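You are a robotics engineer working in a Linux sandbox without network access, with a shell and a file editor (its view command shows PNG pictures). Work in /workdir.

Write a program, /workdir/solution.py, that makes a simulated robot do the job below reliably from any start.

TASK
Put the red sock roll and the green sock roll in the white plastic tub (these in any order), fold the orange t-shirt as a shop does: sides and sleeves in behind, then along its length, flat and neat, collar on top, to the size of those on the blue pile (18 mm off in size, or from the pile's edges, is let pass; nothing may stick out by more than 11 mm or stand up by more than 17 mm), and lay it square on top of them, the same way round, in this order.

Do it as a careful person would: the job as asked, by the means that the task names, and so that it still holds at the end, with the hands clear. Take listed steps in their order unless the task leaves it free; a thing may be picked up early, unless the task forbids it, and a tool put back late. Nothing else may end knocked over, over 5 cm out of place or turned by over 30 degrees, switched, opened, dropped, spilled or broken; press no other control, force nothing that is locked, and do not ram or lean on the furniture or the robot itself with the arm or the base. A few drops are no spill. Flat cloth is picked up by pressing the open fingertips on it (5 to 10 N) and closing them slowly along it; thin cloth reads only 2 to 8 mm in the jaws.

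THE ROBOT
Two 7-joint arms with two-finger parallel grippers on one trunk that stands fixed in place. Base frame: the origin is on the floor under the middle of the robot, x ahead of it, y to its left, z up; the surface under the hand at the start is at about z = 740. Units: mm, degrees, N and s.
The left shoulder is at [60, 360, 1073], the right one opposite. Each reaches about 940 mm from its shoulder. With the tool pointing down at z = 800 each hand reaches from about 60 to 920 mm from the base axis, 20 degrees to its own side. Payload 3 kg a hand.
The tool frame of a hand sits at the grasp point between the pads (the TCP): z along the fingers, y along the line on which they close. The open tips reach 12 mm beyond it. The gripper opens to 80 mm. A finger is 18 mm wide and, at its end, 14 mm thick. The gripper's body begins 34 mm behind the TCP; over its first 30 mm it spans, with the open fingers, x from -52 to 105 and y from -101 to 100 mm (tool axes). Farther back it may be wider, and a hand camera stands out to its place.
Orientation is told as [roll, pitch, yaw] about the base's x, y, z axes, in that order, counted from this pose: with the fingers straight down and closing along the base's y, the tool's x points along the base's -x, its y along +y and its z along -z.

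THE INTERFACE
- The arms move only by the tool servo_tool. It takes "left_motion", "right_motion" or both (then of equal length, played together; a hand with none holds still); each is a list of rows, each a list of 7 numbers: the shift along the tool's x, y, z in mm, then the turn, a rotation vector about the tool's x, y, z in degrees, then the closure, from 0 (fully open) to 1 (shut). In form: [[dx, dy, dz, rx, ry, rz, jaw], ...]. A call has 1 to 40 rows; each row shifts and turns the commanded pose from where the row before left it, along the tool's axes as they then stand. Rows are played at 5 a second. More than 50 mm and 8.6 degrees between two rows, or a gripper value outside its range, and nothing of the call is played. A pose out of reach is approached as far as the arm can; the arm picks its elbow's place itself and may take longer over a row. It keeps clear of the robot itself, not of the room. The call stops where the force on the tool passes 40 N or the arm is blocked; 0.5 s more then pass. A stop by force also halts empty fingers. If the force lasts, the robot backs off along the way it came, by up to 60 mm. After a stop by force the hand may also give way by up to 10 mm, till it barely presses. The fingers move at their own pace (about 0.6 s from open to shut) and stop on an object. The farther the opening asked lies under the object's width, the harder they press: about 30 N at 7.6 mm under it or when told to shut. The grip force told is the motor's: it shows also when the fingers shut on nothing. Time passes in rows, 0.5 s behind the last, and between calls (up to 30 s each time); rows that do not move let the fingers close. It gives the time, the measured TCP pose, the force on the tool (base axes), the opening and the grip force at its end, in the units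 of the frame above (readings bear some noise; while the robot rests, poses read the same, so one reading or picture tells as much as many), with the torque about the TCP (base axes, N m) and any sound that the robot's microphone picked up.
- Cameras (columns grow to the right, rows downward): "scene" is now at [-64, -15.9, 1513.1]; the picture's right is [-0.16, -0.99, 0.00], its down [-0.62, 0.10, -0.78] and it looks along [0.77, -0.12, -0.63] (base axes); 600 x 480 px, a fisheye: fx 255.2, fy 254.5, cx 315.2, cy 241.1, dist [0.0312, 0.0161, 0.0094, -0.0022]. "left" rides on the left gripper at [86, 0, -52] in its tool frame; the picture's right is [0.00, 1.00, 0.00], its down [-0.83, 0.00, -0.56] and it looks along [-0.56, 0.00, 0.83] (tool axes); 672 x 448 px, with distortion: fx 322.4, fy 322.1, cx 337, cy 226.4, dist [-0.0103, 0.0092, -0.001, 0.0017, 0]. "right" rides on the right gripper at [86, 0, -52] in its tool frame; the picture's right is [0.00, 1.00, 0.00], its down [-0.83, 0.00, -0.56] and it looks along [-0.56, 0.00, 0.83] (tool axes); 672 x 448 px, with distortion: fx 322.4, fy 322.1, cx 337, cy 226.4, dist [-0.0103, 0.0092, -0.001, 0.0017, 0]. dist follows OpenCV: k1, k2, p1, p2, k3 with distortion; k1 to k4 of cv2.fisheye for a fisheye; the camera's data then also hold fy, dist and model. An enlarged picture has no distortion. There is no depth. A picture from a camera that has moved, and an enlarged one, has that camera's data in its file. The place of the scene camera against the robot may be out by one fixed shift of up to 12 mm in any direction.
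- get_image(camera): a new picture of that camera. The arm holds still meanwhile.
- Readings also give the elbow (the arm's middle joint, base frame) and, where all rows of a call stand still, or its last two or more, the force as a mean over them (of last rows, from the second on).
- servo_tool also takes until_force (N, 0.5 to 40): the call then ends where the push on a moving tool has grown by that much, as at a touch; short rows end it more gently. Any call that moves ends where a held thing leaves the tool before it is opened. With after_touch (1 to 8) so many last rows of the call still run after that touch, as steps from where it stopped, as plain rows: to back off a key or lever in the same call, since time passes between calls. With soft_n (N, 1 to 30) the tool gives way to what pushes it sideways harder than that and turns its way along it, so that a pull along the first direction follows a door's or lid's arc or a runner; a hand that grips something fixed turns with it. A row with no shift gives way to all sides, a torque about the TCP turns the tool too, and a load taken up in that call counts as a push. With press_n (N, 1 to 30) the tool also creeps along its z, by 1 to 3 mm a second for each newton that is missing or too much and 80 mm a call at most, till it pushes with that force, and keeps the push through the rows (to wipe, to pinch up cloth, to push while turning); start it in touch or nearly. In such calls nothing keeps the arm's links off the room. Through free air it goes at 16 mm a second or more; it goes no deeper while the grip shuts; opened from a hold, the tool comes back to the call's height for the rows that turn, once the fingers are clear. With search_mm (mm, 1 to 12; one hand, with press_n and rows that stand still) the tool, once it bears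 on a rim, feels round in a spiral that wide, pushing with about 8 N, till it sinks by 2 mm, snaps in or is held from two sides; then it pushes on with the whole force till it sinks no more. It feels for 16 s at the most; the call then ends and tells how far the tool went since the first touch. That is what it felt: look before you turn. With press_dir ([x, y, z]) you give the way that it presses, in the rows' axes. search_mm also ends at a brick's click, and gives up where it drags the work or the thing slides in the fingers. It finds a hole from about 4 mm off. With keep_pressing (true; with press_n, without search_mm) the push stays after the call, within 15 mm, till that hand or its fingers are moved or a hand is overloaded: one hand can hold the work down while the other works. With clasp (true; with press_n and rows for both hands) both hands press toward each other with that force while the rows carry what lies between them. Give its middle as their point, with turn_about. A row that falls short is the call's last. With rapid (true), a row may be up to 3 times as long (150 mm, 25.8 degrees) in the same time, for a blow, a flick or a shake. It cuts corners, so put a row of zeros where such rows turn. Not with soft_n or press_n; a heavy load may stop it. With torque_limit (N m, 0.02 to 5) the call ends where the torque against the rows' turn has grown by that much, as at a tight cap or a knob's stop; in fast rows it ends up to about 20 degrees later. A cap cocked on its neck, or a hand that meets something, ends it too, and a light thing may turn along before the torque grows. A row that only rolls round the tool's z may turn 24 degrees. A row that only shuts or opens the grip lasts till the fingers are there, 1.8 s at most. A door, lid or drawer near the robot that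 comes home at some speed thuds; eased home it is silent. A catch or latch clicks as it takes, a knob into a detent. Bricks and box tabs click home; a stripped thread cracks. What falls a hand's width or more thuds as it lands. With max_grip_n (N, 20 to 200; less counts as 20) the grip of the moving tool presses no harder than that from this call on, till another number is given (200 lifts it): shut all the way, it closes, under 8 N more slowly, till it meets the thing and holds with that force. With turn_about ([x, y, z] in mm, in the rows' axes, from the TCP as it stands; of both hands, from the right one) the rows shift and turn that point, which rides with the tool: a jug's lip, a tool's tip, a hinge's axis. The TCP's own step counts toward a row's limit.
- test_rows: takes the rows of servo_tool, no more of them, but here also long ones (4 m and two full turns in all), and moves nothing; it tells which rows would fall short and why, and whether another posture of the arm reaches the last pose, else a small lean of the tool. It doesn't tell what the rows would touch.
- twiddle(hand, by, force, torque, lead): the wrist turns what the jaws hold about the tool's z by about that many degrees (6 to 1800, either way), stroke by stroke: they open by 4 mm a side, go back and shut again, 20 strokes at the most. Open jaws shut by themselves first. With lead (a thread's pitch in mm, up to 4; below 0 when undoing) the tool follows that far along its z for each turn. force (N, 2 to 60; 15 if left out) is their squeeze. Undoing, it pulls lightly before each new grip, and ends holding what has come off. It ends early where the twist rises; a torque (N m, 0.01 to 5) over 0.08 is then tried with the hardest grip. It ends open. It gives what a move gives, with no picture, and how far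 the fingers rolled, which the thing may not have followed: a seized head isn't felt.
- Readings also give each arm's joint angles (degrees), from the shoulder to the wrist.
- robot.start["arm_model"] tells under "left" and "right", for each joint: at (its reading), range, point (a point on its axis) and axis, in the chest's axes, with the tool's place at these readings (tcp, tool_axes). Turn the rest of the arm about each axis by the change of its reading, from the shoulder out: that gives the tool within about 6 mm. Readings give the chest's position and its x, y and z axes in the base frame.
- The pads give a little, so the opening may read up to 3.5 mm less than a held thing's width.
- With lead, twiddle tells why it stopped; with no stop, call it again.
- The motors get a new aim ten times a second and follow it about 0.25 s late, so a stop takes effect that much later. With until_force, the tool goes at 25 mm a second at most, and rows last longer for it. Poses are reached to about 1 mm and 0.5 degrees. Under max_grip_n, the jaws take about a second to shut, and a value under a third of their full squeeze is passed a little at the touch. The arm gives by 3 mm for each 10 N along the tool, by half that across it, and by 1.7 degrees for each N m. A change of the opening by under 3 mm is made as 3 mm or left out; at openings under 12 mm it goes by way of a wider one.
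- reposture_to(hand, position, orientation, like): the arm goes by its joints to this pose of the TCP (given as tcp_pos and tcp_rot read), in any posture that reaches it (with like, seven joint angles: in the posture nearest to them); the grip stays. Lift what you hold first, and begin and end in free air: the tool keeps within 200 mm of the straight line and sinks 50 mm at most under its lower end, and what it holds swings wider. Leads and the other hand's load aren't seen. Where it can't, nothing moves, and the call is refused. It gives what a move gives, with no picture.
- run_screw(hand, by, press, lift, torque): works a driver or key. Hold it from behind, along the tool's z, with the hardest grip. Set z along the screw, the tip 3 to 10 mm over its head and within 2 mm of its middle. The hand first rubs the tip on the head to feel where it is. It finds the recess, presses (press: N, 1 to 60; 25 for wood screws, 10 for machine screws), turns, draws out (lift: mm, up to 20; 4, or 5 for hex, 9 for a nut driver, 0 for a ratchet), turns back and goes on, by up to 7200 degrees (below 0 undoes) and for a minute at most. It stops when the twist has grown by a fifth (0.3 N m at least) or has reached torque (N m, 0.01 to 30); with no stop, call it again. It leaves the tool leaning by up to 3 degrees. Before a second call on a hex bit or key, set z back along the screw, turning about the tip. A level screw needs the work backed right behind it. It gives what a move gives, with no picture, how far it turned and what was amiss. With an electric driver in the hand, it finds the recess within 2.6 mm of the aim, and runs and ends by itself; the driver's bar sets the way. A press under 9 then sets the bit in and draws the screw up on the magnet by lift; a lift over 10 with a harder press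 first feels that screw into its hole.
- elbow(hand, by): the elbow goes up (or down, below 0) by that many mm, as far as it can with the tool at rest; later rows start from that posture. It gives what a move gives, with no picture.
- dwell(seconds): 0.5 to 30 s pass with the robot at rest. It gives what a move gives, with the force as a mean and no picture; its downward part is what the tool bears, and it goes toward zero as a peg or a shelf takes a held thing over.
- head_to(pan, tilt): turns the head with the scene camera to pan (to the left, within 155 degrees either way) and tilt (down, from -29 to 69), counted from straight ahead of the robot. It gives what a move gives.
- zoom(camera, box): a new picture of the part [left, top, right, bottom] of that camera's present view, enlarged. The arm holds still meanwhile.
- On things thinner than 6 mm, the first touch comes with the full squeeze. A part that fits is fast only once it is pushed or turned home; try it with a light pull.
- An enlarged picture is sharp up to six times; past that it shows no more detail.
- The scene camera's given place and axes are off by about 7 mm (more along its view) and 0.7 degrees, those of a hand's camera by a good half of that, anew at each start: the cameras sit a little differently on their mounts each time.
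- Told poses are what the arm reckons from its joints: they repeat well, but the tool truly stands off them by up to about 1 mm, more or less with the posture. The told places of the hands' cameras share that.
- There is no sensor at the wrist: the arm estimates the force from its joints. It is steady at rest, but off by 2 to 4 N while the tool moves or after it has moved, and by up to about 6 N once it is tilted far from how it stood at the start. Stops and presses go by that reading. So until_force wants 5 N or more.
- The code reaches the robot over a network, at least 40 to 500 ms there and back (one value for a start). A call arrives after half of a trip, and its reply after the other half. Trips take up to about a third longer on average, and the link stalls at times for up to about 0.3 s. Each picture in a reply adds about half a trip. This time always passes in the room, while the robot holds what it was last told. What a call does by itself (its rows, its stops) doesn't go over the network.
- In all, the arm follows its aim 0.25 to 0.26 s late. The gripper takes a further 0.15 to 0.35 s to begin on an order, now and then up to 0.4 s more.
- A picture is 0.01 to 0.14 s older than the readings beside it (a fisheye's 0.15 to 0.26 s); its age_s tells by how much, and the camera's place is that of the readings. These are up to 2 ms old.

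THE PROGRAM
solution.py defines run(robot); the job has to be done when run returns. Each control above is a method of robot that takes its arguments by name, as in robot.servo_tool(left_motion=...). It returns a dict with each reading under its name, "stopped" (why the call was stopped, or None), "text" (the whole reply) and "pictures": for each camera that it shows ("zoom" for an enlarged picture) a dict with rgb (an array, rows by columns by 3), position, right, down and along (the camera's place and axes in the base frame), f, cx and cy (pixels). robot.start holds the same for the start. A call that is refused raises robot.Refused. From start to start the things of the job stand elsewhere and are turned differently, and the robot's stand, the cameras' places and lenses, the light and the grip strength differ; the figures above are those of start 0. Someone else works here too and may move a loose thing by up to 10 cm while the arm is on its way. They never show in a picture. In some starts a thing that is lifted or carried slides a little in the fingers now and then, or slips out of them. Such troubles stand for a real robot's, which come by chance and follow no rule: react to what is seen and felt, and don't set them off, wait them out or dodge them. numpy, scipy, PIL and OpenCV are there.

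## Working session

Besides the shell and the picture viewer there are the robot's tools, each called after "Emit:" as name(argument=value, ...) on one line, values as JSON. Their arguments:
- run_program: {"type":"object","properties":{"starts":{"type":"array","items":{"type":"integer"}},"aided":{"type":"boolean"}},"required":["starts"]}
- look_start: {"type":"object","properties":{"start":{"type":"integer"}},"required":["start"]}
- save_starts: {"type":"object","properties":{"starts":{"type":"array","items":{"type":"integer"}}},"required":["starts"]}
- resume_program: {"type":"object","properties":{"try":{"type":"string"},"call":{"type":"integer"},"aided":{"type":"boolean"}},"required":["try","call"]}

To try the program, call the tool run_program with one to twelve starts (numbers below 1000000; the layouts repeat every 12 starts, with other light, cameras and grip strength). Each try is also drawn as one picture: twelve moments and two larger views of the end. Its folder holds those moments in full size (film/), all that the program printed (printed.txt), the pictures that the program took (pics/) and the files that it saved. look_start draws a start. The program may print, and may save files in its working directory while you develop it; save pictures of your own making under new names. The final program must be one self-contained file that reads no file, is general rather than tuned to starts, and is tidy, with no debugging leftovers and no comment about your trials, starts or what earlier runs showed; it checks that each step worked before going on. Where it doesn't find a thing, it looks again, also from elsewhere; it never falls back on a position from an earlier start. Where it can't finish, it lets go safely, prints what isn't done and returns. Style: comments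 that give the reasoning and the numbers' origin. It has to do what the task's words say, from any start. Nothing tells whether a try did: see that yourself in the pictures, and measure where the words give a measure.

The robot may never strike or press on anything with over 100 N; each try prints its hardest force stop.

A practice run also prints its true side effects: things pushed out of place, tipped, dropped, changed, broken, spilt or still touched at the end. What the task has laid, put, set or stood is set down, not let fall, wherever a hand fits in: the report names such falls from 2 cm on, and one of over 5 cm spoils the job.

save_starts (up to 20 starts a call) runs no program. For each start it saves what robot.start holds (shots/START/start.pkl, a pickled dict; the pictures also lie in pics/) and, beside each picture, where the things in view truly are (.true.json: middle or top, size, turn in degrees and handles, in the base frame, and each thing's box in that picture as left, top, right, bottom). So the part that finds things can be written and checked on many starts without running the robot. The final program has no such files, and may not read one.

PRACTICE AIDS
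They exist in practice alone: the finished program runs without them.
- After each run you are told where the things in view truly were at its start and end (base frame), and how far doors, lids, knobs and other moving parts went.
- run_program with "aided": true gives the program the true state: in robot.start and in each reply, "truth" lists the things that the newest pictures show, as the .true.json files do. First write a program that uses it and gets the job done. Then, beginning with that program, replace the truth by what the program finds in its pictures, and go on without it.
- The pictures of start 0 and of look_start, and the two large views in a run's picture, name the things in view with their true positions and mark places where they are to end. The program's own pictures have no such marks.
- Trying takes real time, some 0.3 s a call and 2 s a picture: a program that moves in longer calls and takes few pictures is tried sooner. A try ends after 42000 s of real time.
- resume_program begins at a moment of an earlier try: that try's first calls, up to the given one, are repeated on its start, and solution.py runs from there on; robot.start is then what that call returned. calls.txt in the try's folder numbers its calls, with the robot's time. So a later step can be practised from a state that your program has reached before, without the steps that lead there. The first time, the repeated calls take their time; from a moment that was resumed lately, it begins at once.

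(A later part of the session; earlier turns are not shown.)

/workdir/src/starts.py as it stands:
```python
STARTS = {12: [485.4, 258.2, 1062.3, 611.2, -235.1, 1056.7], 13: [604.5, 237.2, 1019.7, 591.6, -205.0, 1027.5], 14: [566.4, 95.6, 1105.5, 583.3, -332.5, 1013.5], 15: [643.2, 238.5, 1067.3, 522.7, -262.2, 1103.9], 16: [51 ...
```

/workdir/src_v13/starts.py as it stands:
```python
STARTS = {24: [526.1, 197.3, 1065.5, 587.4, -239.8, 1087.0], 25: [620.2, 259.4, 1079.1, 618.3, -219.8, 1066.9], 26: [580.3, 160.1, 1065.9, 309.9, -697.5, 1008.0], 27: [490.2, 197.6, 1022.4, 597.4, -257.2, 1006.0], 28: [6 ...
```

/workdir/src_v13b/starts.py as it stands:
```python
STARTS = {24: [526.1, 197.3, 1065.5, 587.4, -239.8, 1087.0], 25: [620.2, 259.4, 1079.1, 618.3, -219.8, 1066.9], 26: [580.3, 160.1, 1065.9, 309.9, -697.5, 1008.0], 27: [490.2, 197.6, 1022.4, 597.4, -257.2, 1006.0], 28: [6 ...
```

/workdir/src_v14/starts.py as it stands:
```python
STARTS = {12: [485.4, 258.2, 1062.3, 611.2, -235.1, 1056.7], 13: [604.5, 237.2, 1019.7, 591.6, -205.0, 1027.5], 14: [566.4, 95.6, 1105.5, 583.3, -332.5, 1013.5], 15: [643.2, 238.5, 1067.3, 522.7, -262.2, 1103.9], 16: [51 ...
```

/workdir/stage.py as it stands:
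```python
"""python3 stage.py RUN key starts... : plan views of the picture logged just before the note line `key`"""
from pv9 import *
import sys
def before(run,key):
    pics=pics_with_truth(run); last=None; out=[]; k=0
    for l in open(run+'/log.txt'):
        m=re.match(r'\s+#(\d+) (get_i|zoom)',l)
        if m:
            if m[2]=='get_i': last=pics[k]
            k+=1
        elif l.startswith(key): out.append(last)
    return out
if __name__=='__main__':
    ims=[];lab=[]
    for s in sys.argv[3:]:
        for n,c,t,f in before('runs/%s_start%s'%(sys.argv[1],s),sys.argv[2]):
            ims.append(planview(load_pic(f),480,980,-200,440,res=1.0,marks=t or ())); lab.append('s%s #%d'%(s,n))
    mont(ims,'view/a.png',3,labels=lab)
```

```bash
cd /workdir && cat src/f_outline.py src/h_open.py; cat build.sh; cat src/x23.py src/x24.py
```

```text
# ---------------------------------------------------------------- the shirt's outline
# Points of the flat shirt are given as (aside, down): mm from its middle line and from the line
# through the collar's tips. The figures are measured on pictures of the shirt lying flat.

NECK = [(0, 18), (30, 13), (57, 0), (69, 11)]
SHOULDER = [(152, 44), (215, 80)]
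CUFF = [(273, 127), (222, 212)]
HALF_WIDTH, LENGTH = 180.0, 485.0


def mirrored(points):
    return [(-aside, down) for aside, down in reversed(points)]


# Stretches of the outline, all running round the shirt the same way, for the side with aside > 0.
TOP_PART = mirrored(NECK[1:]) + NECK + SHOULDER
SLEEVE_PART = NECK + SHOULDER + CUFF
HEM_PART = [(HALF_WIDTH, LENGTH - 140), (HALF_WIDTH, LENGTH), (HALF_WIDTH - 170, LENGTH)]


class Lie:
    """How a flat part of the shirt lies: where its pattern's origin is, and the bearing of "down"."""

    def __init__(self, origin, turn, misfit=0.0):
        self.origin, self.turn, self.misfit = np.asarray(origin, float), turn, misfit

    def at(self, points):
        points = np.asarray(points, float)
        return self.origin + points[..., 1:] * heading(self.turn) - points[..., :1] * across(heading(self.turn))

    def pattern(self, points):
        d = np.asarray(points, float) - self.origin
        return np.stack([-d @ across(heading(self.turn)), d @ heading(self.turn)], -1)


class Sight:
    """The shirt as one picture shows it on the level plane at height z."""

    def __init__(self, picture, z, front):
        self.picture, self.z, self.front = picture, z, front
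        found = patches(opened(plan(picture, z, coloured(picture, "orange")) > 0.5, 3), 2500.0)
        if not found:
            raise Trouble("the shirt is not in view")
        self.mask = found[0]
        self.points = points_of(self.mask)
        # Where the cloth hangs over the table's edge or leaves the picture, its outline tells nothing.
        shown = plan(picture, z, unhidden(picture).astype(np.float32)) > 0.9
        self.known = (cv2.erode(shown.astype(np.uint8), np.ones((5, 5))) > 0) & (PLAN_X[:, None] > front)
        depth = [cv2.distanceTransform(m.astype(np.uint8), cv2.DIST_L2, 5) for m in (~self.mask, self.mask)]
        self.outside = GRID * (depth[0] - depth[1] + self.mask - 0.5)
        contours = cv2.findContours(self.mask.astype(np.uint8), cv2.RETR_EXTERNAL, cv2.CHAIN_APPROX_NONE)[0]
        columns, rows = max(contours, key=len)[:, 0].T
        self.rim = to_base(rows, columns)[self.known[rows, columns]]
        if len(self.rim) < 30:
            raise Trouble("the shirt is not on the table there")

    def _errors(self, points, wanted, order):
        """By how much points are farther out of the cloth than wanted. Unseen ones count as 6 mm."""
        columns, rows = np.moveaxis(to_plan(points), -1, 0)
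        error = map_coordinates(self.outside, [rows, columns], order=order, mode="nearest") - wanted
        return np.where(map_coordinates(self.known, [rows, columns], order=0), error, 6.0)

    def fit(self, part, side, turn, leeway):
        """The lie at which a stretch of the pattern, on that side (1 or -1), best follows the outline.

        Probes 4 mm inside and outside of the stretch are tried all along the outline and at all
        turns within the leeway, and the best tries are refined. The misfit is their mean error in mm.
        """
        corners = np.array(part, float)
        run = np.r_[0.0, np.cumsum(np.linalg.norm(np.diff(corners, axis=0), axis=1))]
        line = np.stack([np.interp(np.arange(0.0, run[-1], 8.0), run, c) for c in corners.T], 1)
        step = np.gradient(line, axis=0)
        outward = np.c_[step[:, 1], -step[:, 0]] / np.linalg.norm(step, axis=1)[:, None]
        probes = np.vstack([line + 4 * outward, line - 4 * outward]) * (side, 1)
        wanted = np.repeat([4.0, -4.0], len(line))
        anchor = line[len(line) // 4] * (side, 1)
        tries = []
        for angle in np.arange(turn - leeway, turn + leeway + 1, 5.0):
            shape = Lie((0, 0), angle).at(probes - anchor)
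            cost = np.minimum(np.abs(self._errors(self.rim[::3, None] + shape, wanted, 0)), 12).mean(1)
            tries.append((cost.min(), *self.rim[::3][cost.argmin()], angle))
        lies = []
        for _, *guess in sorted(tries)[:3]:
            best = least_squares(lambda g: self._errors(Lie(g[:2], g[2]).at(probes - anchor), wanted, 1), guess,
                                 loss="cauchy", f_scale=2.0, x_scale=(1, 1, 0.4), max_nfev=20)
            lies.append(Lie(Lie(best.x[:2], best.x[2]).at(-anchor), best.x[2], np.minimum(np.abs(best.fun), 12).mean()))
        return min(lies, key=lambda lie: lie.misfit)

    def tip(self, direction):
        """The shirt's farthest point that way over the table, and the direction from it into the cloth."""
        reach = self.points @ direction - 1000 * (self.points[:, 0] < self.front + 8)
        close = np.linalg.norm(self.points - self.points[np.argmax(reach)], axis=1) < 30
        tip = self.points[close & (reach > reach.max() - 3)].mean(0)
        return tip, unit(self.points[np.linalg.norm(self.points - tip, axis=1) < 45].mean(0) - tip)

    def edge(self, lie, side, begin, end):
        """How far aside, at those two distances down, the straight line along one long edge runs."""
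        aside, down = lie.pattern(self.points).T
        steps = np.arange(begin, end, 10.0)
        bands = [(d + 5, (side * aside[(down >= d) & (down < d + 10)]).max()) for d in steps if ((down >= d) & (down < d + 10)).any()]
        if len(bands) < 5:
            raise Trouble("the shirt is not where its outline said")
        at, reach = np.array(bands).T
        line = least_squares(lambda k: np.interp(at, (begin, end), k) - reach, [np.median(reach)] * 2, loss="cauchy", f_scale=2.0)
        return side * line.x

    def ends(self, lie, aside):
        """How far down the cloth begins and ends on the line that far aside."""
        across_line, down = lie.pattern(self.points).T
        down = down[np.abs(across_line - aside) < 4]
        if len(down) < 100:
            raise Trouble("the shirt is not where its outline said")
        return np.percentile(down, [0.2, 99.8]) + (-GRID / 2, GRID / 2)

    def sides(self, box):
        """How far the cloth reaches from the box's middle along each of its four sides, in bands of 10 mm.

        The corners, which are round, are left out.
        """
        along, aside = box.local(self.points)
        profiles = []
        for out, by, size in ((along, aside, box.width), (aside, along, box.length), (-along, aside, box.width), (-aside, along, box.length)):
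            bands = np.linspace(25 - size / 2, size / 2 - 25, 18)
            profiles.append([out[np.abs(by - band) < 6].max(initial=0.0) + GRID / 2 for band in bands])
        return np.array(profiles)


def collar_seam(picture, z, lie, side):
    """How much darker than the cloth beside it the seam is that only a front's collar has.

    That seam follows an ellipse 67 mm wide and 70 mm deep. It is sought within 8 mm of there,
    on one side (1 or -1) only, since a folded sleeve may lie on the other.
    """
    light = np.log(cv2.GaussianBlur(picture["rgb"][..., 1].astype(np.float32), (0, 0), 0.5) + 3)
    angles = side * np.radians(np.arange(1.0, 63.0))
    shifts = np.mgrid[-8:9:1.0, -3:14:1.0].reshape(2, -1).T[:, None]

    def along(grown):
        flat = lie.at(shifts + np.c_[(67 + grown) * np.sin(angles), (70 + grown) * np.cos(angles)])
        columns, rows = project(picture, np.dstack([flat, np.full(flat.shape[:2], z)]))
        return map_coordinates(light, [rows, columns], order=1, mode="nearest")

    return np.clip((along(-4.0) + along(9.0)) / 2 - along(0.0), -0.1, 0.1).mean(1).max()


def collar_at(picture, z, box):
    """The collar's seam at the end of a folded shirt that its box points to."""
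    end = Lie(box.middle, box.turn)
    return max(collar_seam(picture, z, Lie(end.at((aside, box.length / 2 - 5)), box.turn + 180), side)
               for aside in (-12, 0, 12) for side in (-1, 1))


# ---------------------------------------------------------------- opening the shirt out
# The lowest point of a hanging cloth is a corner, and a cloth that is trailed onto the table lies
# with that corner bare at its end. From a cuff it is the opposite corner of the hem. Held by
# those two, the other sleeve hangs free, and its shoulder is on the same side as the hem corner.
# Held by that shoulder and that corner, the whole shirt hangs open.

DIAGONAL = 520.0                              # cuff to hem corner is 577 mm, less the grips and some slack
FOLD = 114.0                                  # a fold pinched here comes to lie 102 mm aside
SHOULDER_GRIP, HEM_GRIP = (FOLD, 44.0), (FOLD, LENGTH - 14)       # a whole finger inside the edge
SIDE_SPAN = HEM_GRIP[1] - SHOULDER_GRIP[1]
CUFF_HANG = CUFF[0][0] + FOLD - RIDGE         # how low the far cuff hangs from a fold's line
HEM_AT = (290.0, 318.0)                       # in this range of y both hands can pinch the hem nearly upright
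FARTHEST = 878.0                              # reach along the table from the shoulder, leaning 33 degrees
PILE_WAITS = -425.0                           # here the pile is clear of the open shirt and of the hands
FITS = 3.0                                    # a flat part fits the pattern to 1 or 2 mm, any other to 4 or more
FRONT_SEAM = 0.04                             # the front's collar seam reads 0.07 to 0.09, plain cloth 0.015


def empty_basket(cell):
    """Lift the heap out and trail it onto the table between the pile and the basket."""
    arms = cell.arms
    for height in (53.0, 35.0, 20.0, 20.0, None):
        picture = cell.view("left", cell.boxes["basket"].middle[1], -6.0)
        basket = cell.find("basket", "left", picture)
        cloth = points_of(opened(plan(picture, TABLE + 40, coloured(picture, "orange")) > 0.5, 5))
        cloth = cloth[basket.gap(cloth) < -12]
        if len(cloth) * GRID ** 2 < 400:
            return
        if height is None:
            raise Trouble("the shirt is still in the basket")
        middle = cloth[np.argmin(np.linalg.norm(cloth - cloth.mean(0), axis=1))]
        along, aside = basket.local(middle)
        middle = basket.middle + np.clip(along, -120, 120) * heading(basket.turn) + np.clip(aside, -65, 65) * across(heading(basket.turn))
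        grip = pose(middle, TABLE + height, basket.turn, PINCH)
        begin = max(cell.boxes["pile"].corners()[:, 1].max() + 50, -300.0)
        last = pose((660.0, basket.corners()[:, 1].min() - 70), TABLE + 60, 0.0, SHUT)
        try:
            arms.must({"left": changed(grip, z=CLEAR), "right": cell.parked("right")}, {"left": grip, "speed": 25},
                      {"left": changed(grip, opening=SHUT)})
            if arms.holds("left"):
                # The heap hangs 250 mm low. It goes down more gently than 45 degrees, so its end trails.
                carry(cell, {"left": pose(middle, TABLE + 350, 0.0, SHUT)}, {"left": changed(last, xy=(660.0, begin), z=TABLE + 300)},
                      {"left": changed(last, xy=(660.0, begin + 15), z=TABLE + 265)}, {"left": last, "speed": 40}, *release({"left": last}))
        except Trouble as trouble:
            print("emptying the basket:", trouble)
            let_go(cell)


def make_room(cell):
    """Push the basket and the pile out of the way, and choose where along the table the shirt is to lie."""
    basket = cell.boxes["basket"]
    cell.move_basket(basket.moved((905 + basket.length / 2, max(basket.middle[1], 240.0)), 0.0), 25.0)
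    pile = cell.find("pile", "right")
    home = cell.home.setdefault("pile", pile)
    if pile.middle[1] > PILE_WAITS + 25 or abs(pile.turn - home.turn) > 25:
        cell.move_pile("pile", home.moved((home.middle[0] - 10, min(home.middle[1], PILE_WAITS)), home.turn), 25.0)
    # While the shirt is spread, its shoulder has to pass the tub.
    passing = cell.boxes["tub"].corners()[:, 1].max() + 50 + LENGTH - SHOULDER_GRIP[1]
    hem = min(max(HEM_AT[0], passing), cell.left_edge - 20)
    cell.lane, cell.hem = hem - (LENGTH - HEM_GRIP[1]) - SIDE_SPAN / 2, min(hem, HEM_AT[1])


def holding(hand, x, y, height):
    """A leg for one hand that holds the shirt."""
    return {hand: pose((x, y), TABLE + height, -55.0 * SIDE[hand], SHUT)}


def hang(cell, hand, y):
    """The legs that hang the shirt from one hand. From a corner it hangs 550 mm low, and has to pass over the pile."""
    here = cell.arms.at(hand)
    return [{hand: changed(here, z=max(here[2], TABLE + 150)), OTHER[hand]: cell.parked(OTHER[hand])}, holding(hand, 700, y, 610)]


def let_go(cell):
    """Set down what the hands hold, and open them."""
    arms = cell.arms
    held = {h: arms.at(h) for h in HANDS if arms.holds(h)}
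    if len(held) == 2 and all(p[2] < TABLE + 230 and p[0] > cell.front for p in held.values()):
        level = max([TABLE] + [box.top for box in cell.obstacles() for p in held.values() if box.gap(p) < 110])
        arms.go({**{h: changed(p, z=min(p[2], level + 25)) for h, p in held.items()}, "speed": 20}, until_force=10)
        arms.go({h: changed(arms.at(h), opening=OPEN) for h in held})
    hand = keep_one(cell)
    if hand:
        # The shirt is trailed to the right, so that the end that was held lies bare on that side.
        last = holding(hand, 660, max(-110.0, cell.boxes["pile"].corners()[:, 1].max() + 120), 60)
        carry(cell, *hang(cell, hand, 100.0), holding(hand, 700, 190, 440), last, *release(last))
        cell.rest()


def take_end(cell, hand):
    """Trail the shirt from the hand toward that hand's side, and take its end with the other."""
    other, side = OTHER[hand], SIDE[hand]

    def spot(x, y, height):
        return holding(hand, x, 20.0 + y * side, height)

    def end():
        return look(cell, other, 20.0 - 80 * side, TABLE + 4).tip(heading(-100 * side))

    carry(cell, *hang(cell, hand, 20.0 - 80 * side), {**spot(720, -110, 590), "rows": 2}, spot(690, 60, 480), spot(650, 220, 390), spot(600, 330, 280))
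    tip, inward = end()
    if tip[1] * side > 150:                   # folded, or held near its middle, it does not reach the table from there
        carry(cell, {other: cell.parked(other)}, spot(690, 30, 280), spot(620, 310, 70))
        tip, inward = end()
    pinch_tip(cell, other, tip, inward)


def pair(x, y, span, height, lead=(0.0, 0.0), yaw=85.0):
    """Both shut hands side by side about y. The left one is ahead by lead, in x and in height."""
    return {"left": pose((x + lead[0], y + span / 2), TABLE + height + lead[1], -yaw, SHUT),
            "right": pose((x, y - span / 2), TABLE + height, yaw, SHUT)}


def draw_apart(cell, place, span):
    """Lift the shirt to place(span). Returns that span, or a smaller one if the cloth comes taut before."""
    arms = cell.arms

    def apart():
        return np.linalg.norm(arms.at("left")[:2] - arms.at("right")[:2])

    carry(cell, {h: changed(arms.at(h), z=max(arms.at(h)[2], TABLE + 80)) for h in HANDS}, place(min(apart(), span - 10)))
    return span if carry(cell, {**place(span), "speed": 5}, until_force=10) else apart() - 12


def lay_diagonal(cell, y, span):
    """Trail the part below the taut diagonal onto the table, away from its edge, and let the right hand go."""
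    # That part hangs 340 mm low. Its end is drawn over the table's front edge, which smooths it.
    end = {"left": pose((860.0, y + span / 2 - 30), TABLE + 75, -85.0, SHUT), "right": pose((830.0, y - span / 2 + 40), TABLE + 60, 85.0, SHUT)}
    carry(cell, pair(cell.front - 40, y, span, 400), pair(cell.front - 40, y, span, 270), pair(660, y, span, 170),
          pair(825, y + 10, span - 20, 95), end, *release({"right": end["right"]}))


def find_shirt(cell):
    """A sight of the whole shirt, wherever it lies on the table."""
    for hand, y in (("right", -120.0), ("left", 150.0), ("right", -400.0), ("left", 400.0)):
        try:
            sight = look(cell, hand, y, TABLE + 6)
        except Trouble:
            continue
        # Even in a heap the shirt covers 20000 mm2. What lies to the right of the pile is past the table's end.
        middle, area = sight.points[:, 1].mean(), (sight.points[:, 0] > cell.front).sum() * GRID ** 2
        if area > 8000 and middle > cell.boxes["pile"].middle[1] - 120:
            return sight if abs(middle - y) < 120 else look(cell, "left" if middle > 0 else "right", middle, TABLE + 6)
    raise Lost("the shirt is not on the table")


def take_by_side(cell):
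    """End with the right hand on a shoulder and the left on the hem corner below it."""
    arms = cell.arms
    y = max(60.0, cell.boxes["pile"].corners()[:, 1].max() + 255)
    for attempt in range(8):
        try:
            if not any(arms.holds(h) for h in HANDS):
                pinch_tip(cell, "right", *find_shirt(cell).tip(heading(-90 - 25 * (attempt % 3))))
            hand = "right" if arms.holds("right") else "left"
            take_end(cell, hand)
            span = draw_apart(cell, lambda span: pair(720, 40, span, 420), DIAGONAL)
            note("diagonal", span)
            if span < LENGTH - 15:            # the first grip was not on an end of the shirt, but the second is
                carry(cell, {hand: changed(arms.at(hand), opening=OPEN)}, {hand: cell.parked(hand)})
                continue
            lay_diagonal(cell, y, span)
            sight = look(cell, "right", y - 90)
            lie, corner = sight.fit(SLEEVE_PART, -1, 38.0, 45.0), sight.tip(heading(180))
            note("sleeve", lie, corner[0])
            if lie.misfit < FITS:
                return pinch(cell, right=pinch_pose(cell, "right", lie.at((-FOLD, SHOULDER_GRIP[1])), lie.turn, slack=30.0))
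            if corner[0][1] > y:
                # The right hand had a shoulder, not a cuff. What hung lowest is the hem corner below that shoulder.
                pinch_tip(cell, "right", *sight.tip(heading(-50)))
                arms.must(*release({"left": arms.at("left")}))
                return pinch_tip(cell, "left", *corner)
            let_go(cell)                      # the right hand had the hem: it now takes the other end
        except Trouble as trouble:
            print("opening the shirt:", trouble)
            if attempt % 2:
                let_go(cell)
            else:
                keep_one(cell)
    raise Trouble("the shirt could not be opened out")


def spread(cell, lead, further):
    """Draw the shirt over the table's front edge, away from the robot, which smooths its near side.

    What lay beyond the grips comes to lie on top. The left hand is ahead by lead along the cloth if it
    holds the hem's corner, not the fold's line. The right one ends that much further on than the left.
    """
    def at(x, height, slope):
        poses = pair(cell.front + x, cell.lane, span, height, lead * heading(slope))
        farthest = shoulder("right")[0] + np.sqrt(FARTHEST ** 2 - (poses["right"][1] - shoulder("right")[1]) ** 2)
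        poses["right"][0] = min(poses["right"][0] + further * max(x, 0) / 300, farthest)
        return poses

    span = draw_apart(cell, lambda span: pair(620, cell.lane, span, CUFF_HANG + 40, (0.0, lead)), SIDE_SPAN)
    note("span", span)
    if lead:
        # A corner that lay folded on top still leans on the cloth. It drops off when that overhangs.
        carry(cell, at(70, 300, 90), at(280, 210, 55), {**at(280, 212, 55), "rows": 2}, at(90, CUFF_HANG + 70, 90))
    end = at(300 if lead else 310, 35, 35)
    carry(cell, at(-60, CUFF_HANG + 20, 90), at(-60, 200, 90), at(70, 120, 55), {**at(260, 70, 40), "speed": 40},
          {**end, "speed": 25}, *release(end))


def open_out(cell):
    """Lay the shirt face down with its collar to the right and its far side folded in.

    Returns the sight of it, and the lies of its near sleeve and of its near hem corner.
    """
    cell.arms.raise_elbows()
    take_by_side(cell)
    spread(cell, 60.0, 0.0)
    for turned in range(4):
        sight = look(cell, "left", cell.lane - 20)
        top, hem = sight.fit(TOP_PART, -1, 90.0, 30.0), sight.fit(HEM_PART, -1, 90.0, 30.0)
        right, left = top.at((-FOLD, SHOULDER_GRIP[1])), hem.at((-FOLD, HEM_GRIP[1]))
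        span, misfit = np.linalg.norm(left - right), max(top.misfit, hem.misfit)
        face_down = collar_seam(sight.picture, sight.z, top, -1) < FRONT_SEAM
        note("spread", top, hem, span, collar_seam(sight.picture, sight.z, top, -1))
        # If the shirt is smooth, its two ends agree on how it lies, to 3 degrees and 17 mm.
        smooth = abs(top.turn - hem.turn) < 5.5 and np.linalg.norm(top.origin - hem.origin) < 30
        if turned and smooth and face_down and misfit < FITS:
            return sight, top, hem
        if turned == 3 or misfit > FITS + 1.5 or not SIDE_SPAN - 80 < span < SIDE_SPAN + 25:
            break
        # Taken by the near fold's line and spread again, the shirt turns over with that side folded in.
        ridge = bearing(left - right)
        pinch(cell, right=pinch_pose(cell, "right", right, ridge), left=pinch_pose(cell, "left", left, ridge - 180))
        spread(cell, 0.0, 52.0)               # far enough for the near cuff to come onto the table
    raise Trouble("the shirt does not lie open")
#!/bin/sh
# build.sh tail.py [more]  -> dev solution with logging
cd /workdir; cat src/[a-y]_*.py "$@" src/spy.py > solution.py; python3 -m py_compile solution.py

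import time as _t
def note(what, *a):
    print(what, *[("[%s %.1f m%.1f]" % (x.origin, x.turn, x.misfit)) if isinstance(x, Lie) else "[%s %.1f %.0fx%.0f]" % (x.middle, x.turn, x.length, x.width) if isinstance(x, Box) else str(np.round(np.array(x, float), 3 if np.size(x) == 1 else 0).tolist()) for x in a])

def which(robot):
    for n, p in STARTS.items():
        if np.linalg.norm(np.array(p) - np.r_[robot.start["left_tcp_pos"], robot.start["right_tcp_pos"]]) < 2: return n

class Cutoff(BaseException): pass
CUTOFF, _T0 = 10500, _t.time()
_real_run, _go = run, Arms.go
def _go2(self, *a, **k):
    if _t.time() - _T0 > CUTOFF: raise Cutoff()
    return _go(self, *a, **k)
Arms.go = _go2
_let_go = let_go
def let_go(cell):
    print("let_go")
    return _let_go(cell)
_turn = turn_onto_pile
def turn_onto_pile(cell, collar):
    global PEEK
    PEEK = True
    try: return _turn(cell, collar)
    finally: PEEK = False
_off = take_off_pile
def take_off_pile(cell):
    # a failed check is logged, and the remaining steps are tried instead of a redo
    if _t.time() - _T0 > 5200:
        print("NO REDO"); raise Cutoff()
    return _off(cell)
_check = check_stack
def check_stack(cell, leeway):
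    try: _check(cell, leeway)
    except Trouble as t: print("CHECK FAILED", t)

VARIANTS = {}
def run(robot):
    global LAY_ON, LAY_LEFT, HEM_SHORT, END_FROM, END_PINCH
    n = which(robot) or 0
    k = n % 12
    LAY_ON, LAY_LEFT = {0: (-20, 3), 1: (-20, 3), 2: (-20, 3), 3: (-20, 3), 4: (-4, 20), 5: (-4, 20), 6: (-4, -15), 7: (-4, -15)}.get(k, (-4, 3))
    HEM_SHORT, END_FROM, END_PINCH = (35.0, 21.0, 54.0) if k % 2 == 0 else (38.0, 22.0, 52.0)
    print("variant", n, LAY_ON, LAY_LEFT, HEM_SHORT)
    try:
        _real_run(robot)
        print("DONE")
        cell = _CELL[-1]
        see_stack(cell); cell.rest()
    except Cutoff:
        print("CUTOFF")
    except (Trouble, Lost) as t:
        print("FAILED", t)

def note(what, *a):
    print(what, *[str(np.round(np.array(x, float), 0).tolist()) for x in a])
HEAD = False
def which(robot):
    for n, p in STARTS.items():
        if np.linalg.norm(np.array(p) - np.r_[robot.start["left_tcp_pos"], robot.start["right_tcp_pos"]]) < 2: return n
def run(robot):
    global LEAN
    n = which(robot); k = n % 12
    LEAN = 55.0 if k % 2 else 48.0
    cell = Cell(robot); cell.front = cell.arms.front = 530.0
    cell.rest()
    for x, y, t in [[(668, -200, 7), (675, -338, 0)], [(690, -215, 0), (682, -528, -7)], [(672, -190, 3), (694, -392, 15)], [(668, -225, -3), (675, -483, -4)], [(685, -205, 4), (696, -320, 2)], [(660, -205, 4), (660, -430, 0)]][k // 2]:
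        pile = cell.boxes["pile"] = Box((x, y), t, 231, 208, 781.0)
        print("pile", x, y, t, LEAN)
        try:
            cell.view_down("right", pile.middle, pile.top + 40)
            for spot in ((106, 60), (-72, -68), (100, -80)):
                standing_up(cell, 34.0)
                above = pose(Lie(pile.middle, pile.turn).at((-spot[1], spot[0])), pile.top + 80, pile.turn, SHUT)
                cell.arms.must({"right": changed(cell.arms.at("right"), z=above[2])}, {"right": above}, {"right": changed(above, z=pile.top + 30)})
                cell.arms.must({"right": above})
        except Trouble as t:
            print("FAILED", t)
        cell.rest()
```

```bash
cd /workdir && cat fake.py | head -150; cat ed.py; ls; ls runs 2>/dev/null | tail -3
```

```text
"""kinematic stand-in for the robot, with drawn pictures: checks code paths and reach only"""
import sys, glob, pickle, numpy as np, cv2, kin
from scipy.spatial.transform import Rotation as Rot
from layouts import L
def load(tail):
    g={}; src=''.join(open(f).read() for f in sorted(glob.glob('/workdir/src/[a-y]_*.py')))+(open('/workdir/src/starts.py').read()+open(tail).read() if tail else '')
    open('/tmp/sol.py','w').write(src); exec(compile(src,'/tmp/sol.py','exec'),g); return g
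DOWN=np.diag([-1.,1,-1])
class Fake:
    class Refused(Exception): pass
    def __init__(s,g,n,ik=True):
        s.g=g; s.start=pickle.load(open(f'/workdir/shots/{n}/start.pkl','rb')); s.ik=ik
        s.p={h:np.array(s.start[h+'_tcp_pos'],float) for h in('left','right')}; s.R={h:DOWN.copy() for h in s.p}; s.w={h:80. for h in s.p}; s.q={h:None for h in s.p}
        B=g['Box']; l=dict(L[n]); l.setdefault('pile',(678,-334,-90))
        s.box={'pile':B(l['pile'][:2],l['pile'][2]+90,231,208,781),'basket':B(l['basket'][:2],l['basket'][2]+90,310,234,800),'tub':B(l['tub'][:2],l['tub'][2],182,129,785)}
        s.edge=l['pile'][1]+910; s.shirt=s.box['basket'].middle+np.array([[-90,-70],[90,-70],[90,70],[-90,70]]); s.z=780; s.t=0; s.grip=4.0
    def reply(s):
        r={'stopped':None,'text':'','time':s.t}
        for h in s.p:
            r[h+'_tcp_pos']=s.p[h].copy(); r[h+'_tcp_rot']=Rot.from_matrix(s.R[h]@DOWN).as_euler('xyz',degrees=True); r[h+'_width']=s.w[h]; r[h+'_ft_force']=[0,0,0]; r[h+'_elbow']=[0,0,0]
        return r
    def servo_tool(s,left_motion=None,right_motion=None,**k):
        M={h:m for h,m in(('left',left_motion),('right',right_motion)) if m}; n=len(next(iter(M.values()))); assert n<=40 and all(len(m)==n for m in M.values())
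        for i in range(n):
            for h,m in M.items():
                r=np.array(m[i]); assert np.linalg.norm(r[:3])<=50 and np.linalg.norm(r[3:6])<=8.6,(h,r)
                s.p[h]=s.p[h]+s.R[h]@r[:3]; s.R[h]=s.R[h]@Rot.from_rotvec(r[3:6],degrees=True).as_matrix(); s.w[h]=max(80*(1-r[6]),s.grip)
                if s.ik and np.abs(r[:6]).max()>0.01:
                    s.q[h],e,a,_=kin.ik(h,s.p[h],s.R[h],s.q[h],it=22)
                    if e>3 or a>2: print('  !! IK',h,np.round(s.p[h]),np.round(Rot.from_matrix(s.R[h]@DOWN).as_euler('xyz',degrees=True)),'err %.0f %.0f'%(e,a),np.round(s.q[h]))
                P=s.p[h]+s.g['BODY']@s.R[h].T
                c=min([P[P[:,0]>520,2].min(initial=999)-740]+[np.maximum(b.gap(P),P[:,2]-b.top).min() for b in s.box.values()])
                if c<3: print('  !! body',h,np.round(s.p[h]),'%.0f'%c)
            d=np.linalg.norm(s.p['left']-s.p['right'])
            if d<250 and not getattr(s,'close',0): print('  !! hands %.0f'%d,np.round(s.p['left']),np.round(s.p['right']))
            if getattr(s,'close',0) and d<260 and len(M)==2:
                import t_clash
                if i%2==0 or i==n-1: print('   ',*[np.round(np.r_[s.p[h],np.degrees(np.arcsin(s.R[h][:2,2]))]).astype(int) for h in s.p],' '.join(t_clash.rep(s.q['left'],s.q['right']).split()[:4]))
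        s.t+=n*0.2+1.0
        return s.reply()
    def elbow(s,**k): return s.reply()
    def reposture_to(s,hand,position,orientation,like):
        s.p[hand]=np.array(position); s.R[hand]=Rot.from_euler('xyz',orientation,degrees=True).as_matrix()@DOWN
        s.q[hand],e,a,_=kin.ik(hand,s.p[hand],s.R[hand],like)
        if e>3 or a>2: print('  !! reposture',hand,np.round(position),e,a)
        s.t+=3; return s.reply()
    def get_image(s,camera):
        R=s.R[camera]; pic=dict(position=s.p[camera]+R@[86,0,-52],right=R@[0,1,0],down=R@[-.829,0,-.559],along=R@[-.559,0,.829],f=322.,cx=337.,cy=226.)
        im=np.full((448,672,3),60,np.uint8)
        def poly(P,z,c):
            P=np.asarray(P,float); P=np.vstack([np.linspace(a,b,12) for a,b in zip(P,np.roll(P,-1,0))]); Q=np.c_[P,np.full(len(P),z)]
            Q=Q[(Q-pic['position'])@pic['along']>20]
            if len(Q)>2: cv2.fillPoly(im,[np.round(np.clip(np.stack(s.g['project'](pic,Q),1),-5000,5000)*16).astype(np.int32)],c,cv2.LINE_AA,4)
        poly([[530,s.edge],[1370,s.edge],[1370,s.edge-1200],[530,s.edge-1200]],740,(160,128,92))
        for n,c in(('pile',(70,92,122)),('basket',(130,128,120)),('tub',(190,188,176))):
            for z in np.linspace(745,s.box[n].top,5): poly(s.box[n].corners(),z,c)
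        poly(s.shirt,s.z,(210,143,66)); pic['rgb']=im; s.last=im
        return dict(s.reply(),pictures={camera:pic})
def stage(g,f):
    half=g['NECK']+g['SHOULDER']+g['CUFF']+[(187,200),(180,260),(180,g['LENGTH'])]; full=np.array(half+g['mirrored'](half),float); Lie=g['Lie']
    def after(name,fn,before=None):
        old=g[name]
        def new(*a,**k):
            print('>>',name,'t=%.0f'%f.t)
            if before: before(*a)
            r=old(*a,**k); fn(*a); return r
        g[name]=new
    def relief(p,box):
        a,b=np.mgrid[-box.length/2:box.length/2:3,-box.width/2:box.width/2:3]; P=box.middle+a.ravel()[:,None]*g['heading'](box.turn)+b.ravel()[:,None]*g['across'](g['heading'](box.turn))
        f.k=getattr(f,'k',0)+1
        return P,22+(14 if f.k==1 else 0)*np.abs(a*b).ravel()/1e4
    def put(P,z=743): f.shirt=P; f.z=z
    g['mount_errors']=lambda p:{h:np.zeros(6) for h in f.p}; g['put_socks_away']=lambda c:c.find('tub','right')
    y=f.box['basket'].middle[1]-117
    oc=g['carry']
    def carry(cell,*l,**k):
        if f.z==780: put(np.array([[650,y-330],[740,y-200],[700,y-60],[580,y-100]]))
        return oc(cell,*l,**k)
    g['carry']=carry
    after('take_end',lambda *a:0,lambda *a:put(np.array([[690,130],[700,-50],[600,-200],[590,0]])))
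    after('lay_diagonal',lambda c,y,s:put(Lie((612,y-142),38).at(full)))
    after('spread',lambda c,lead,fur:put(Lie((745,c.lane-257),88).at(np.clip(full,(-999,0),(130,999))) if lead else Lie((808,c.lane-250),95).at(np.clip(full,(-999,0),(107,999)))))
    strip=lambda y:put(Lie((653,y),90).at(np.clip(full,(-105,0),(105,999))))
    after('fold_near_side',lambda c,*a:strip(c.hem-485))
    after('see_collar',lambda *a:0,lambda *a:strip(-18))
    after('fold_in_half',lambda c,*a:(put(g['Box']((653,104),90,244,214,0).corners(),754),setattr(f,'close',0)),lambda *a:setattr(f,'close',1))
    after('left_behind',lambda *a:0,lambda *a:put(g['Box']((653,200),90,240,206,0).corners(),754))
    OFFS=[(0,0),(0,-16),(0,15),(-17,0)]
    os_=g['see_stack']
    def see(c):
        if f.z==795 and OFFS: f.shirt=f.box['pile'].corners()+OFFS.pop()
        return os_(c)
    g['see_stack']=see
    after('turn_onto_pile',lambda *a:(put(f.box['pile'].corners(),795),setattr(f,'close',0)),lambda *a:setattr(f,'close',1))
    g['collar_seam']=lambda p,z,lie,side:0.08 if lie.turn<92 or 150<lie.turn<250 else 0.0; g['skyline']=relief; g['peek']=lambda *a:0
    g['_CELL']=[]; oi=g['Cell'].__init__
    g['Cell'].__init__=lambda s,r:(oi(s,r),g['_CELL'].append(s))[0]; g['socks_in_tub']=lambda *a:[1,2]
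    sl=g['Cell'].push
    def push(self,name,hand,contact,goal):
        print('>> push',name,np.round(goal.middle),'%.0f'%goal.turn,'t=%.0f'%f.t); full=name; name=name.split()[-1]
        keep=f.box.pop(name); fd=self.find
        def find(*a): 
            if name=='pile' and f.z>790: f.shirt=keep.moved(goal.middle,goal.turn).corners()
            f.box[name]=keep.moved(goal.middle,goal.turn); del self.find; return fd(*a)
        self.find=find; return sl(self,full,hand,contact,goal)
    g['Cell'].push=push
if __name__=='__main__':
    np.set_printoptions(precision=1,suppress=True,linewidth=200)
    for n in map(int,sys.argv[2:]):
        print('=====',n); g=load(sys.argv[1] if sys.argv[1]!='-' else None); f=Fake(g,n); stage(g,f)
        try: g['run'](f)
        except KeyError as e: print('KeyError',e); cv2.imwrite('/workdir/view/m.png',f.last[...,::-1])
        print('t=%.0f'%f.t)
def sub(p,a,b):
    s=open(p).read(); assert s.count(a)==1,(p,a,s.count(a)); open(p,'w').write(s.replace(a,b))
__pycache__
build.sh
colstat.py
dev.py
e1.py
e2.py
e3.py
ed.py
fake.py
hm2.py
hm3.py
hm4.py
hmap.py
kin.py
layouts.py
lg.py
mkstate.py
mont.py
packet.py
pics
pk.py
pk2.py
planview.py
pv9.py
runs
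shots
show.py
sim
solution.py
src
src_v1
src_v10
src_v11
src_v12
src_v13
src_v13b
src_v14
src_v2
src_v3
src_v4
src_v5
src_v6
src_v7
src_v8
src_v9
st_027.pkl
stage.py
start0
t1.py
t_clash.py
t_cmp.py
t_col.py
t_e.py
t_edges.py
t_face.py
t_face2.py
t_fail.py
t_fake7.py
t_find.py
t_fit.py
t_hang.py
t_hull.py
t_neat.py
t_p.py
t_pk.py
t_pk2.py
t_pk3.py
t_probe.py
t_reach.py
t_rel.py
t_s34.py
t_sd.py
t_sd2.py
t_sd3.py
t_side.py
t_sk.py
t_sock.py
t_sock2.py
t_st.py
t_st2.py
t_st3.py
t_st4.py
t_st5.py
t_top.py
t_true.py
t_tub.py
t_wood.py
view
vol_027.pkl
030_start33
030_start34
030_start35
```

```bash
cd /workdir && cat t_sd3.py; cat dev.py; cat lg.py; cat src/spy.py
```

```text
from packet import *
import glob
def sides(run,k=0):
    """the three side pictures before the k-th skyline note"""
    L=open(run+'/log.txt').read().split('\n'); idx=[i for i,l in enumerate(L) if l.startswith('skyline')][k]
    ns=[int(re.match(r'\s+#(\d+)',l)[1]) for l in L[:idx] if ' get_i' in l][-3:]
    allp=pics_with_truth(run); d={n:(c,t,f) for n,c,t,f in allp}
    top=[int(re.search(r' top (\d+)',l)[1])-781 for l in L[:idx] if ' get_i' in l and 'TRUTH' in l][-1]
    return [(n,fixed(run,d[n][2],n)) for n in ns],top
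if __name__=='__main__':
  ims=[];lab=[]
  for s in sys.argv[1:]:
    s,k=(s.split(':')+['0'])[:2]
    run='runs/029_start%s'%s
    P,top=sides(run,int(k))
    for n,p in P:
        im=p['rgb'].copy()
        m=g['coloured'](p,'warm')>0.5
        cs,_=cv2.findContours(m.astype(np.uint8),cv2.RETR_LIST,cv2.CHAIN_APPROX_NONE); cv2.drawContours(im,cs,-1,(0,255,0),1)
        ims.append(cv2.resize(im[::-1,::-1],None,fx=.85,fy=.85,interpolation=cv2.INTER_AREA)[:260]); lab.append('s%s #%d z%.0f top %d'%(s,n,p['position'][2]-781,top))
  mont(ims,'view/a.png',3,labels=lab)
import json, glob, os, pickle, numpy as np, cv2
from PIL import Image
def load_src(*names):
    g={}
    fs=sorted(glob.glob('/workdir/src/[a-y]_*.py'))
    exec(compile(''.join(open(f).read() for f in fs),'sol','exec'),g)
    return g
def load_pic(path):
    path=path.replace('.png','').replace('.json','')
    p=json.load(open(path+'.json'))
    for k in ('position','right','down','along'): p[k]=np.array(p[k],float)
    p['rgb']=np.array(Image.open(path+'.png').convert('RGB'))
    return p
import sys,re,glob
run=sys.argv[1]; keys=sys.argv[2].split(',') if len(sys.argv)>2 and sys.argv[2] else None
for d in sorted(glob.glob('runs/%s_start*'%run)):
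    if len(sys.argv)>3 and d.split('start')[1] not in sys.argv[3:]: continue
    print('==',d); w=n=t=''
    for l in open(d+'/log.txt'):
        m=re.match(r'\s+#(\d+) \S+ t=([\d.]+).* w=(\d+)',l)
        if m: n,t,w=m[1],m[2],m[3]; continue
        if keys is None or (l.startswith(tuple(keys)) if keys[0]!='-' else not l.startswith(tuple(keys[1:]))): print('#%s w%s'%(n,w),l.rstrip()[:150])


import time as _time, json as _json
_LOG = open("log.txt", "a"); _ST = open("state.jsonl", "a")
def print(*a):
    _LOG.write(" ".join(str(x) for x in a) + "\n"); _LOG.flush()
np.set_printoptions(precision=1, suppress=True, linewidth=200)
PEEK = globals().get("PEEK", False)
_CELL = []
_init = Cell.__init__
def _init2(self, robot):
    _init(self, robot); _CELL.append(self)
Cell.__init__ = _init2
def _box(b): return [list(map(float, b.middle)), float(b.turn), float(b.length), float(b.width), float(b.top)]
def _dump(n):
    if _CELL:
        c = _CELL[-1]
        _ST.write(_json.dumps(dict(n=n, errors={h: list(map(float, e)) for h, e in c.errors.items()}, boxes={k: _box(b) for k, b in c.boxes.items()},
            home={k: _box(b) for k, b in getattr(c, "home", {}).items()}, front=None if c.front is None else float(c.front), left_edge=float(min(c.left_edge, 9999)), lane=float(getattr(c, "lane", 0) or 0), hem=float(c.hem or 0),
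            yaw={h: float(v) for h, v in c.arms.yaw.items()}, opening={h: float(v) for h, v in c.arms.opening.items()})) + "\n"); _ST.flush()
def restore(robot, s):
    c = Cell(robot); c.errors = {h: np.array(e) for h, e in s["errors"].items()}; c.boxes = {k: Box(*b) for k, b in s["boxes"].items()}
    c.home = {k: Box(*b) for k, b in s["home"].items()}; c.front = c.arms.front = s["front"]; c.left_edge = s.get("left_edge", 9999); c.lane = s["lane"]; c.hem = s["hem"]; c.arms.yaw = s["yaw"]; c.arms.opening = s["opening"]
    robot._n = s["n"]
    return c
def peek(cell, box=(165, 70, 465, 370)):
    cell.robot.zoom(camera="scene", box=list(box))
class Spy:
    def __init__(self, robot):
        self._r = robot; self.start = robot.start; self.Refused = robot.Refused; self._t = robot.start["time"]; self._n = 0; self._w = _time.time()
    def __getattr__(self, name):
        def call(**k):
            _dump(self._n)
            r = getattr(self._r, name)(**k); self._n += 1
            s = "  #%d %s t=%.1f(+%.1f) w=%.0f" % (self._n, name[:5], r.get("time", self._t), r.get("time", self._t) - self._t, _time.time() - self._w); self._t = r.get("time", self._t)
            if name == "servo_tool":
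                s += " %dr " % len(k.get("left_motion") or k.get("right_motion")) + " ".join(n for n in k if "motion" not in n)
                for h in HANDS:
                    if h + "_motion" in k:
                        s += " %s%s%s w%.1f F%s" % (h[0].upper(), np.round(r[h + "_tcp_pos"]).astype(int), np.round(r[h + "_tcp_rot"]).astype(int), r[h + "_width"], np.round(r[h + "_ft_force"]).astype(int)) + " e%s" % np.round(r[h + "_elbow"]).astype(int) + (" q%s" % np.round(r[h + "_joint angles"]).astype(int) if abs(r["left_tcp_pos"][1] - r["right_tcp_pos"][1]) < 100 else "")
                s += " " + " ".join(l[:170] for l in r["text"].split("\n") if not l.startswith(("time", "left_", "right_", "chest", "head", "left joints", "right joints", "truth", "stops so far")))
            elif name in ("elbow", "reposture_to"):
                h = k["hand"]; s += " %s %s%s e%s q%s " % (h, np.round(r[h + "_tcp_pos"]).astype(int), np.round(r[h + "_tcp_rot"]).astype(int), np.round(r[h + "_elbow"]).astype(int), np.round(r[h + "_joint angles"]).astype(int))
                s += " ".join(l[:170] for l in r["text"].split("\n") if not l.startswith(("time", "left_", "right_", "chest", "head", "left joints", "right joints", "truth", "stops so far")))
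            elif name in ("get_image", "zoom"):
                s += " " + k["camera"]
                for t in r.get("truth") or []:
                    if "orange" in t.get("name", "") and t["lies_open"] != 0.19: s += " TRUTH %s top %d open %.2f" % (np.array(t["own_corners"] + [t["neck"]]).astype(int).tolist(), t["top_z"], t["lies_open"]) + (" CORNERS %s" % np.array(t["corners"]).astype(int).tolist() if t["lies_open"] < 0.65 else "")
                    if "blue" in t.get("name", "") and t["centre"][2] > 765: s += " BLUE %s %s" % (t["centre"][:2], t["yaw"])
            print(s)
            if PEEK and name == "servo_tool" and not set(k) & {"press_n"} and any(0.8 < r[h + "_width"] < 14 and r[h + "_tcp_pos"][2] > 880 for h in HANDS):
                self.zoom(camera="scene", box=[165, 70, 465, 370])
            return r
        return call
_run = run
def run(robot):
    spy = Spy(robot)
    try:
        if robot.start['time'] == 0 and globals().get("HEAD", True): spy.head_to(pan=3, tilt=35)
        _run(spy)
    except Exception:
        import traceback; print(traceback.format_exc()); raise
    finally:
        _dump(spy._n)
```

```bash
cd /workdir && for s in 12 17 33; do echo == $s; awk '/^ +#[0-9]+ /{match($0,/t=[0-9.]+/); t=substr($0,RSTART,RLENGTH); match($0,/ w=[0-9]+/); w=substr($0,RSTART,RLENGTH); next} {print t, w, $1}' runs/029_start$s/log.txt | awk '{k=$3} k!=p{printf "%s %s %s | ", $3,$1,$2} {p=k}'; echo; done; ls runs/029_start12 runs/029_start12/pics | head -30; cat packet.py | head -40; head -5 runs/029_start12/calls.txt; ls runs | grep -c .; ls runs/00*_start0 | head -30
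```

```text
== 12
variant t=1.2 w=2 | sock t=34.2 w=98 | diagonal t=199.5 w=2141 | sleeve t=208.2 w=2405 | span t=222.8 w=2857 | spread t=237.9 w=3188 | span t=254.3 w=3519 | spread t=265.8 w=3669 | far t=265.8 w=3669 | strip t=293.4 w=4137 | collar t=319.4 w=4533 | neat t=341.3 w=4864 | pile t=368.5 w=4954 | packet t=378.6 w=4981 | behind t=399.4 w=5483 | laying t=399.4 w=5497 | stacked t=420.4 w=5995 | nudge t=420.4 w=5995 | stacked t=428.8 w=6103 | nudge t=428.8 w=6103 | stacked t=435.6 w=6200 | nudge t=435.6 w=6200 | stacked t=442.4 w=6284 | neat t=442.4 w=6284 | square t=442.4 w=6284 | CHECK t=442.4 w=6284 | skyline t=461.6 w=6615 | pat t=461.6 w=6615 | skyline t=486.3 w=7103 | pat t=486.3 w=7103 | skyline t=512.1 w=7655 | pat t=512.1 w=7655 | skyline t=537.1 w=8216 | pat t=537.1 w=8216 | skyline t=561.1 w=8754 | pat t=561.1 w=8754 | skyline t=586.3 w=9251 | The t=586.3 w=9251 | stacked t=595.9 w=9278 | nudge t=595.9 w=9278 | stacked t=603.0 w=9367 | nudge t=603.0 w=9367 | stacked t=609.9 w=9450 | nudge t=609.9 w=9450 | stacked t=611.1 w=9454 | neat t=611.1 w=9454 | CHECK t=611.1 w=9454 | skyline t=631.0 w=9842 | pat t=631.0 w=9842 | skyline t=657.9 w=10411 | pat t=657.9 w=10411 | CUTOFF t=663.5 w=10525 | 
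== 17
variant t=1.2 w=3 | sock t=32.4 w=99 | diagonal t=174.9 w=2090 | sleeve t=183.6 w=2367 | span t=195.4 w=2741 | spread t=209.8 w=3093 | span t=226.6 w=3537 | spread t=237.4 w=3701 | far t=237.4 w=3701 | strip t=255.0 w=4012 | collar t=288.1 w=4679 | neat t=310.4 w=5072 | pile t=336.6 w=5167 | packet t=346.1 w=5199 | behind t=367.9 w=5752 | laying t=367.9 w=5759 | stacked t=390.1 w=6322 | nudge t=390.1 w=6322 | stacked t=398.7 w=6386 | nudge t=398.7 w=6386 | stacked t=405.3 w=6453 | nudge t=405.3 w=6453 | stacked t=413.8 w=6509 | neat t=413.8 w=6509 | square t=413.8 w=6509 | skyline t=431.2 w=6839 | pat t=431.2 w=6839 | skyline t=453.7 w=7278 | pat t=453.7 w=7278 | skyline t=476.5 w=7714 | pat t=476.5 w=7714 | skyline t=499.4 w=8180 | pat t=499.4 w=8180 | skyline t=521.4 w=8627 | pat t=521.4 w=8627 | skyline t=543.8 w=9068 | The t=543.8 w=9068 | stacked t=553.5 w=9094 | nudge t=553.5 w=9094 | stacked t=562.1 w=9164 | nudge t=562.1 w=9164 | stacked t=570.6 w=9223 | nudge t=570.6 w=9223 | stacked t=579.0 w=9287 | neat t=579.0 w=9287 | square t=579.0 w=9287 | skyline t=597.8 w=9613 | pat t=597.8 w=9613 | skyline t=620.5 w=10095 | pat t=620.5 w=10095 | CUTOFF t=637.5 w=10513 | 
== 33
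variant t=1.5 w=3 | sock t=44.9 w=119 | diagonal t=214.1 w=2310 | sleeve t=223.6 w=2656 | span t=241.0 w=3217 | spread t=258.1 w=3605 | span t=275.7 w=3984 | spread t=286.2 w=4146 | far t=286.2 w=4146 | strip t=311.6 w=4613 | collar t=341.2 w=5120 | neat t=367.5 w=5621 | pile t=399.1 w=5705 | packet t=409.7 w=5733 | behind t=435.3 w=6310 | laying t=435.3 w=6340 | stacked t=461.2 w=6869 | nudge t=461.2 w=6869 | stacked t=463.4 w=6875 | neat t=463.4 w=6875 | square t=463.4 w=6875 | skyline t=487.1 w=7287 | pat t=487.1 w=7287 | skyline t=519.1 w=7869 | pat t=519.1 w=7869 | skyline t=549.8 w=8460 | pat t=549.8 w=8460 | skyline t=583.1 w=9043 | pat t=583.1 w=9043 | skyline t=615.7 w=9597 | pat t=615.7 w=9597 | skyline t=646.4 w=10155 | The t=646.4 w=10155 | stacked t=659.7 w=10192 | nudge t=659.7 w=10192 | stacked t=661.8 w=10198 | neat t=661.8 w=10198 | square t=661.8 w=10198 | CUTOFF t=677.0 w=10512 | 
runs/029_start12:
calls.txt
film
film.png
log.txt
pics
printed.txt
solution.py
state.jsonl

runs/029_start12/pics:
000_left.json
000_left.png
000_right.json
000_right.png
000_scene.json
000_scene.png
003_left.json
003_left.png
006_left.json
006_left.png
008_left.json
008_left.png
011_right.json
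011_right.png
013_right.json
013_right.png
016_right.json
016_right.png
019_left.json
"""python3 packet.py RUN starts... : plan of the packet on the pile"""
from stage import *
import json
def fixed(run,f,n):
    p=load_pic(f); st=[json.loads(l) for l in open(run+'/state.jsonl')][-1]; hand=re.search('left|right',os.path.basename(f))[0]
    R=np.stack([p['right'],p['down'],p['along']],1)@np.linalg.inv(np.array([[0,1,0],[-.829,0,-.559],[-.559,0,.829]]).T)
    return g['remounted'](dict(p,tool=R),np.array(st['errors'][hand]))
def line(run,n): return [l for l in open(run+'/log.txt') if l.startswith('  #%d '%n)][0]
if __name__=='__main__':
    ims=[];lab=[]
    for s in sys.argv[2:]:
        run='runs/%s_start%s'%(sys.argv[1],s)
        for n,c,t,f in before(run,'packet'):
            l=line(run,n); m=re.search(r'BLUE (\[.*?\]) (\S+)',l); c0=ast.literal_eval(m[1]) if m else [668,-250]
            im=planview(fixed(run,f,n),c0[0]-150,c0[0]+170,c0[1]-160,c0[1]+160,z=792,res=0.7,marks=t or ())
            if m:
                b=g['Box'](c0,float(m[2]),215,244,0).corners(); cv2.polylines(im,[np.c_[(c0[1]+160-b[:,1])/0.7,(c0[0]+170-b[:,0])/0.7].astype(np.int32)],True,(255,0,0),1)
            tz=re.search(r'top (\d+)',l); ims.append(im); lab.append('s%s top %s'%(s,tz[1] if tz else ''))
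    mont(ims,'view/a.png',4,labels=lab)
1 1.2 s head_to
2 3.2 s servo_tool
3 3.4 s get_image
4 6.4 s servo_tool
5 6.5 s get_image
236
runs/003_start0:
calls.txt
film
film.png
l0.pkl
pics
printed.txt
r0.pkl
s1.pkl
solution.py
z0.pkl
z1.pkl
z2.pkl

runs/004_start0:
calls.txt
film
film.png
l1.pkl
pics
printed.txt
solution.py
z1.pkl
z2.pkl

runs/005_start0:
calls.txt
film
film.png
l1.pkl
```

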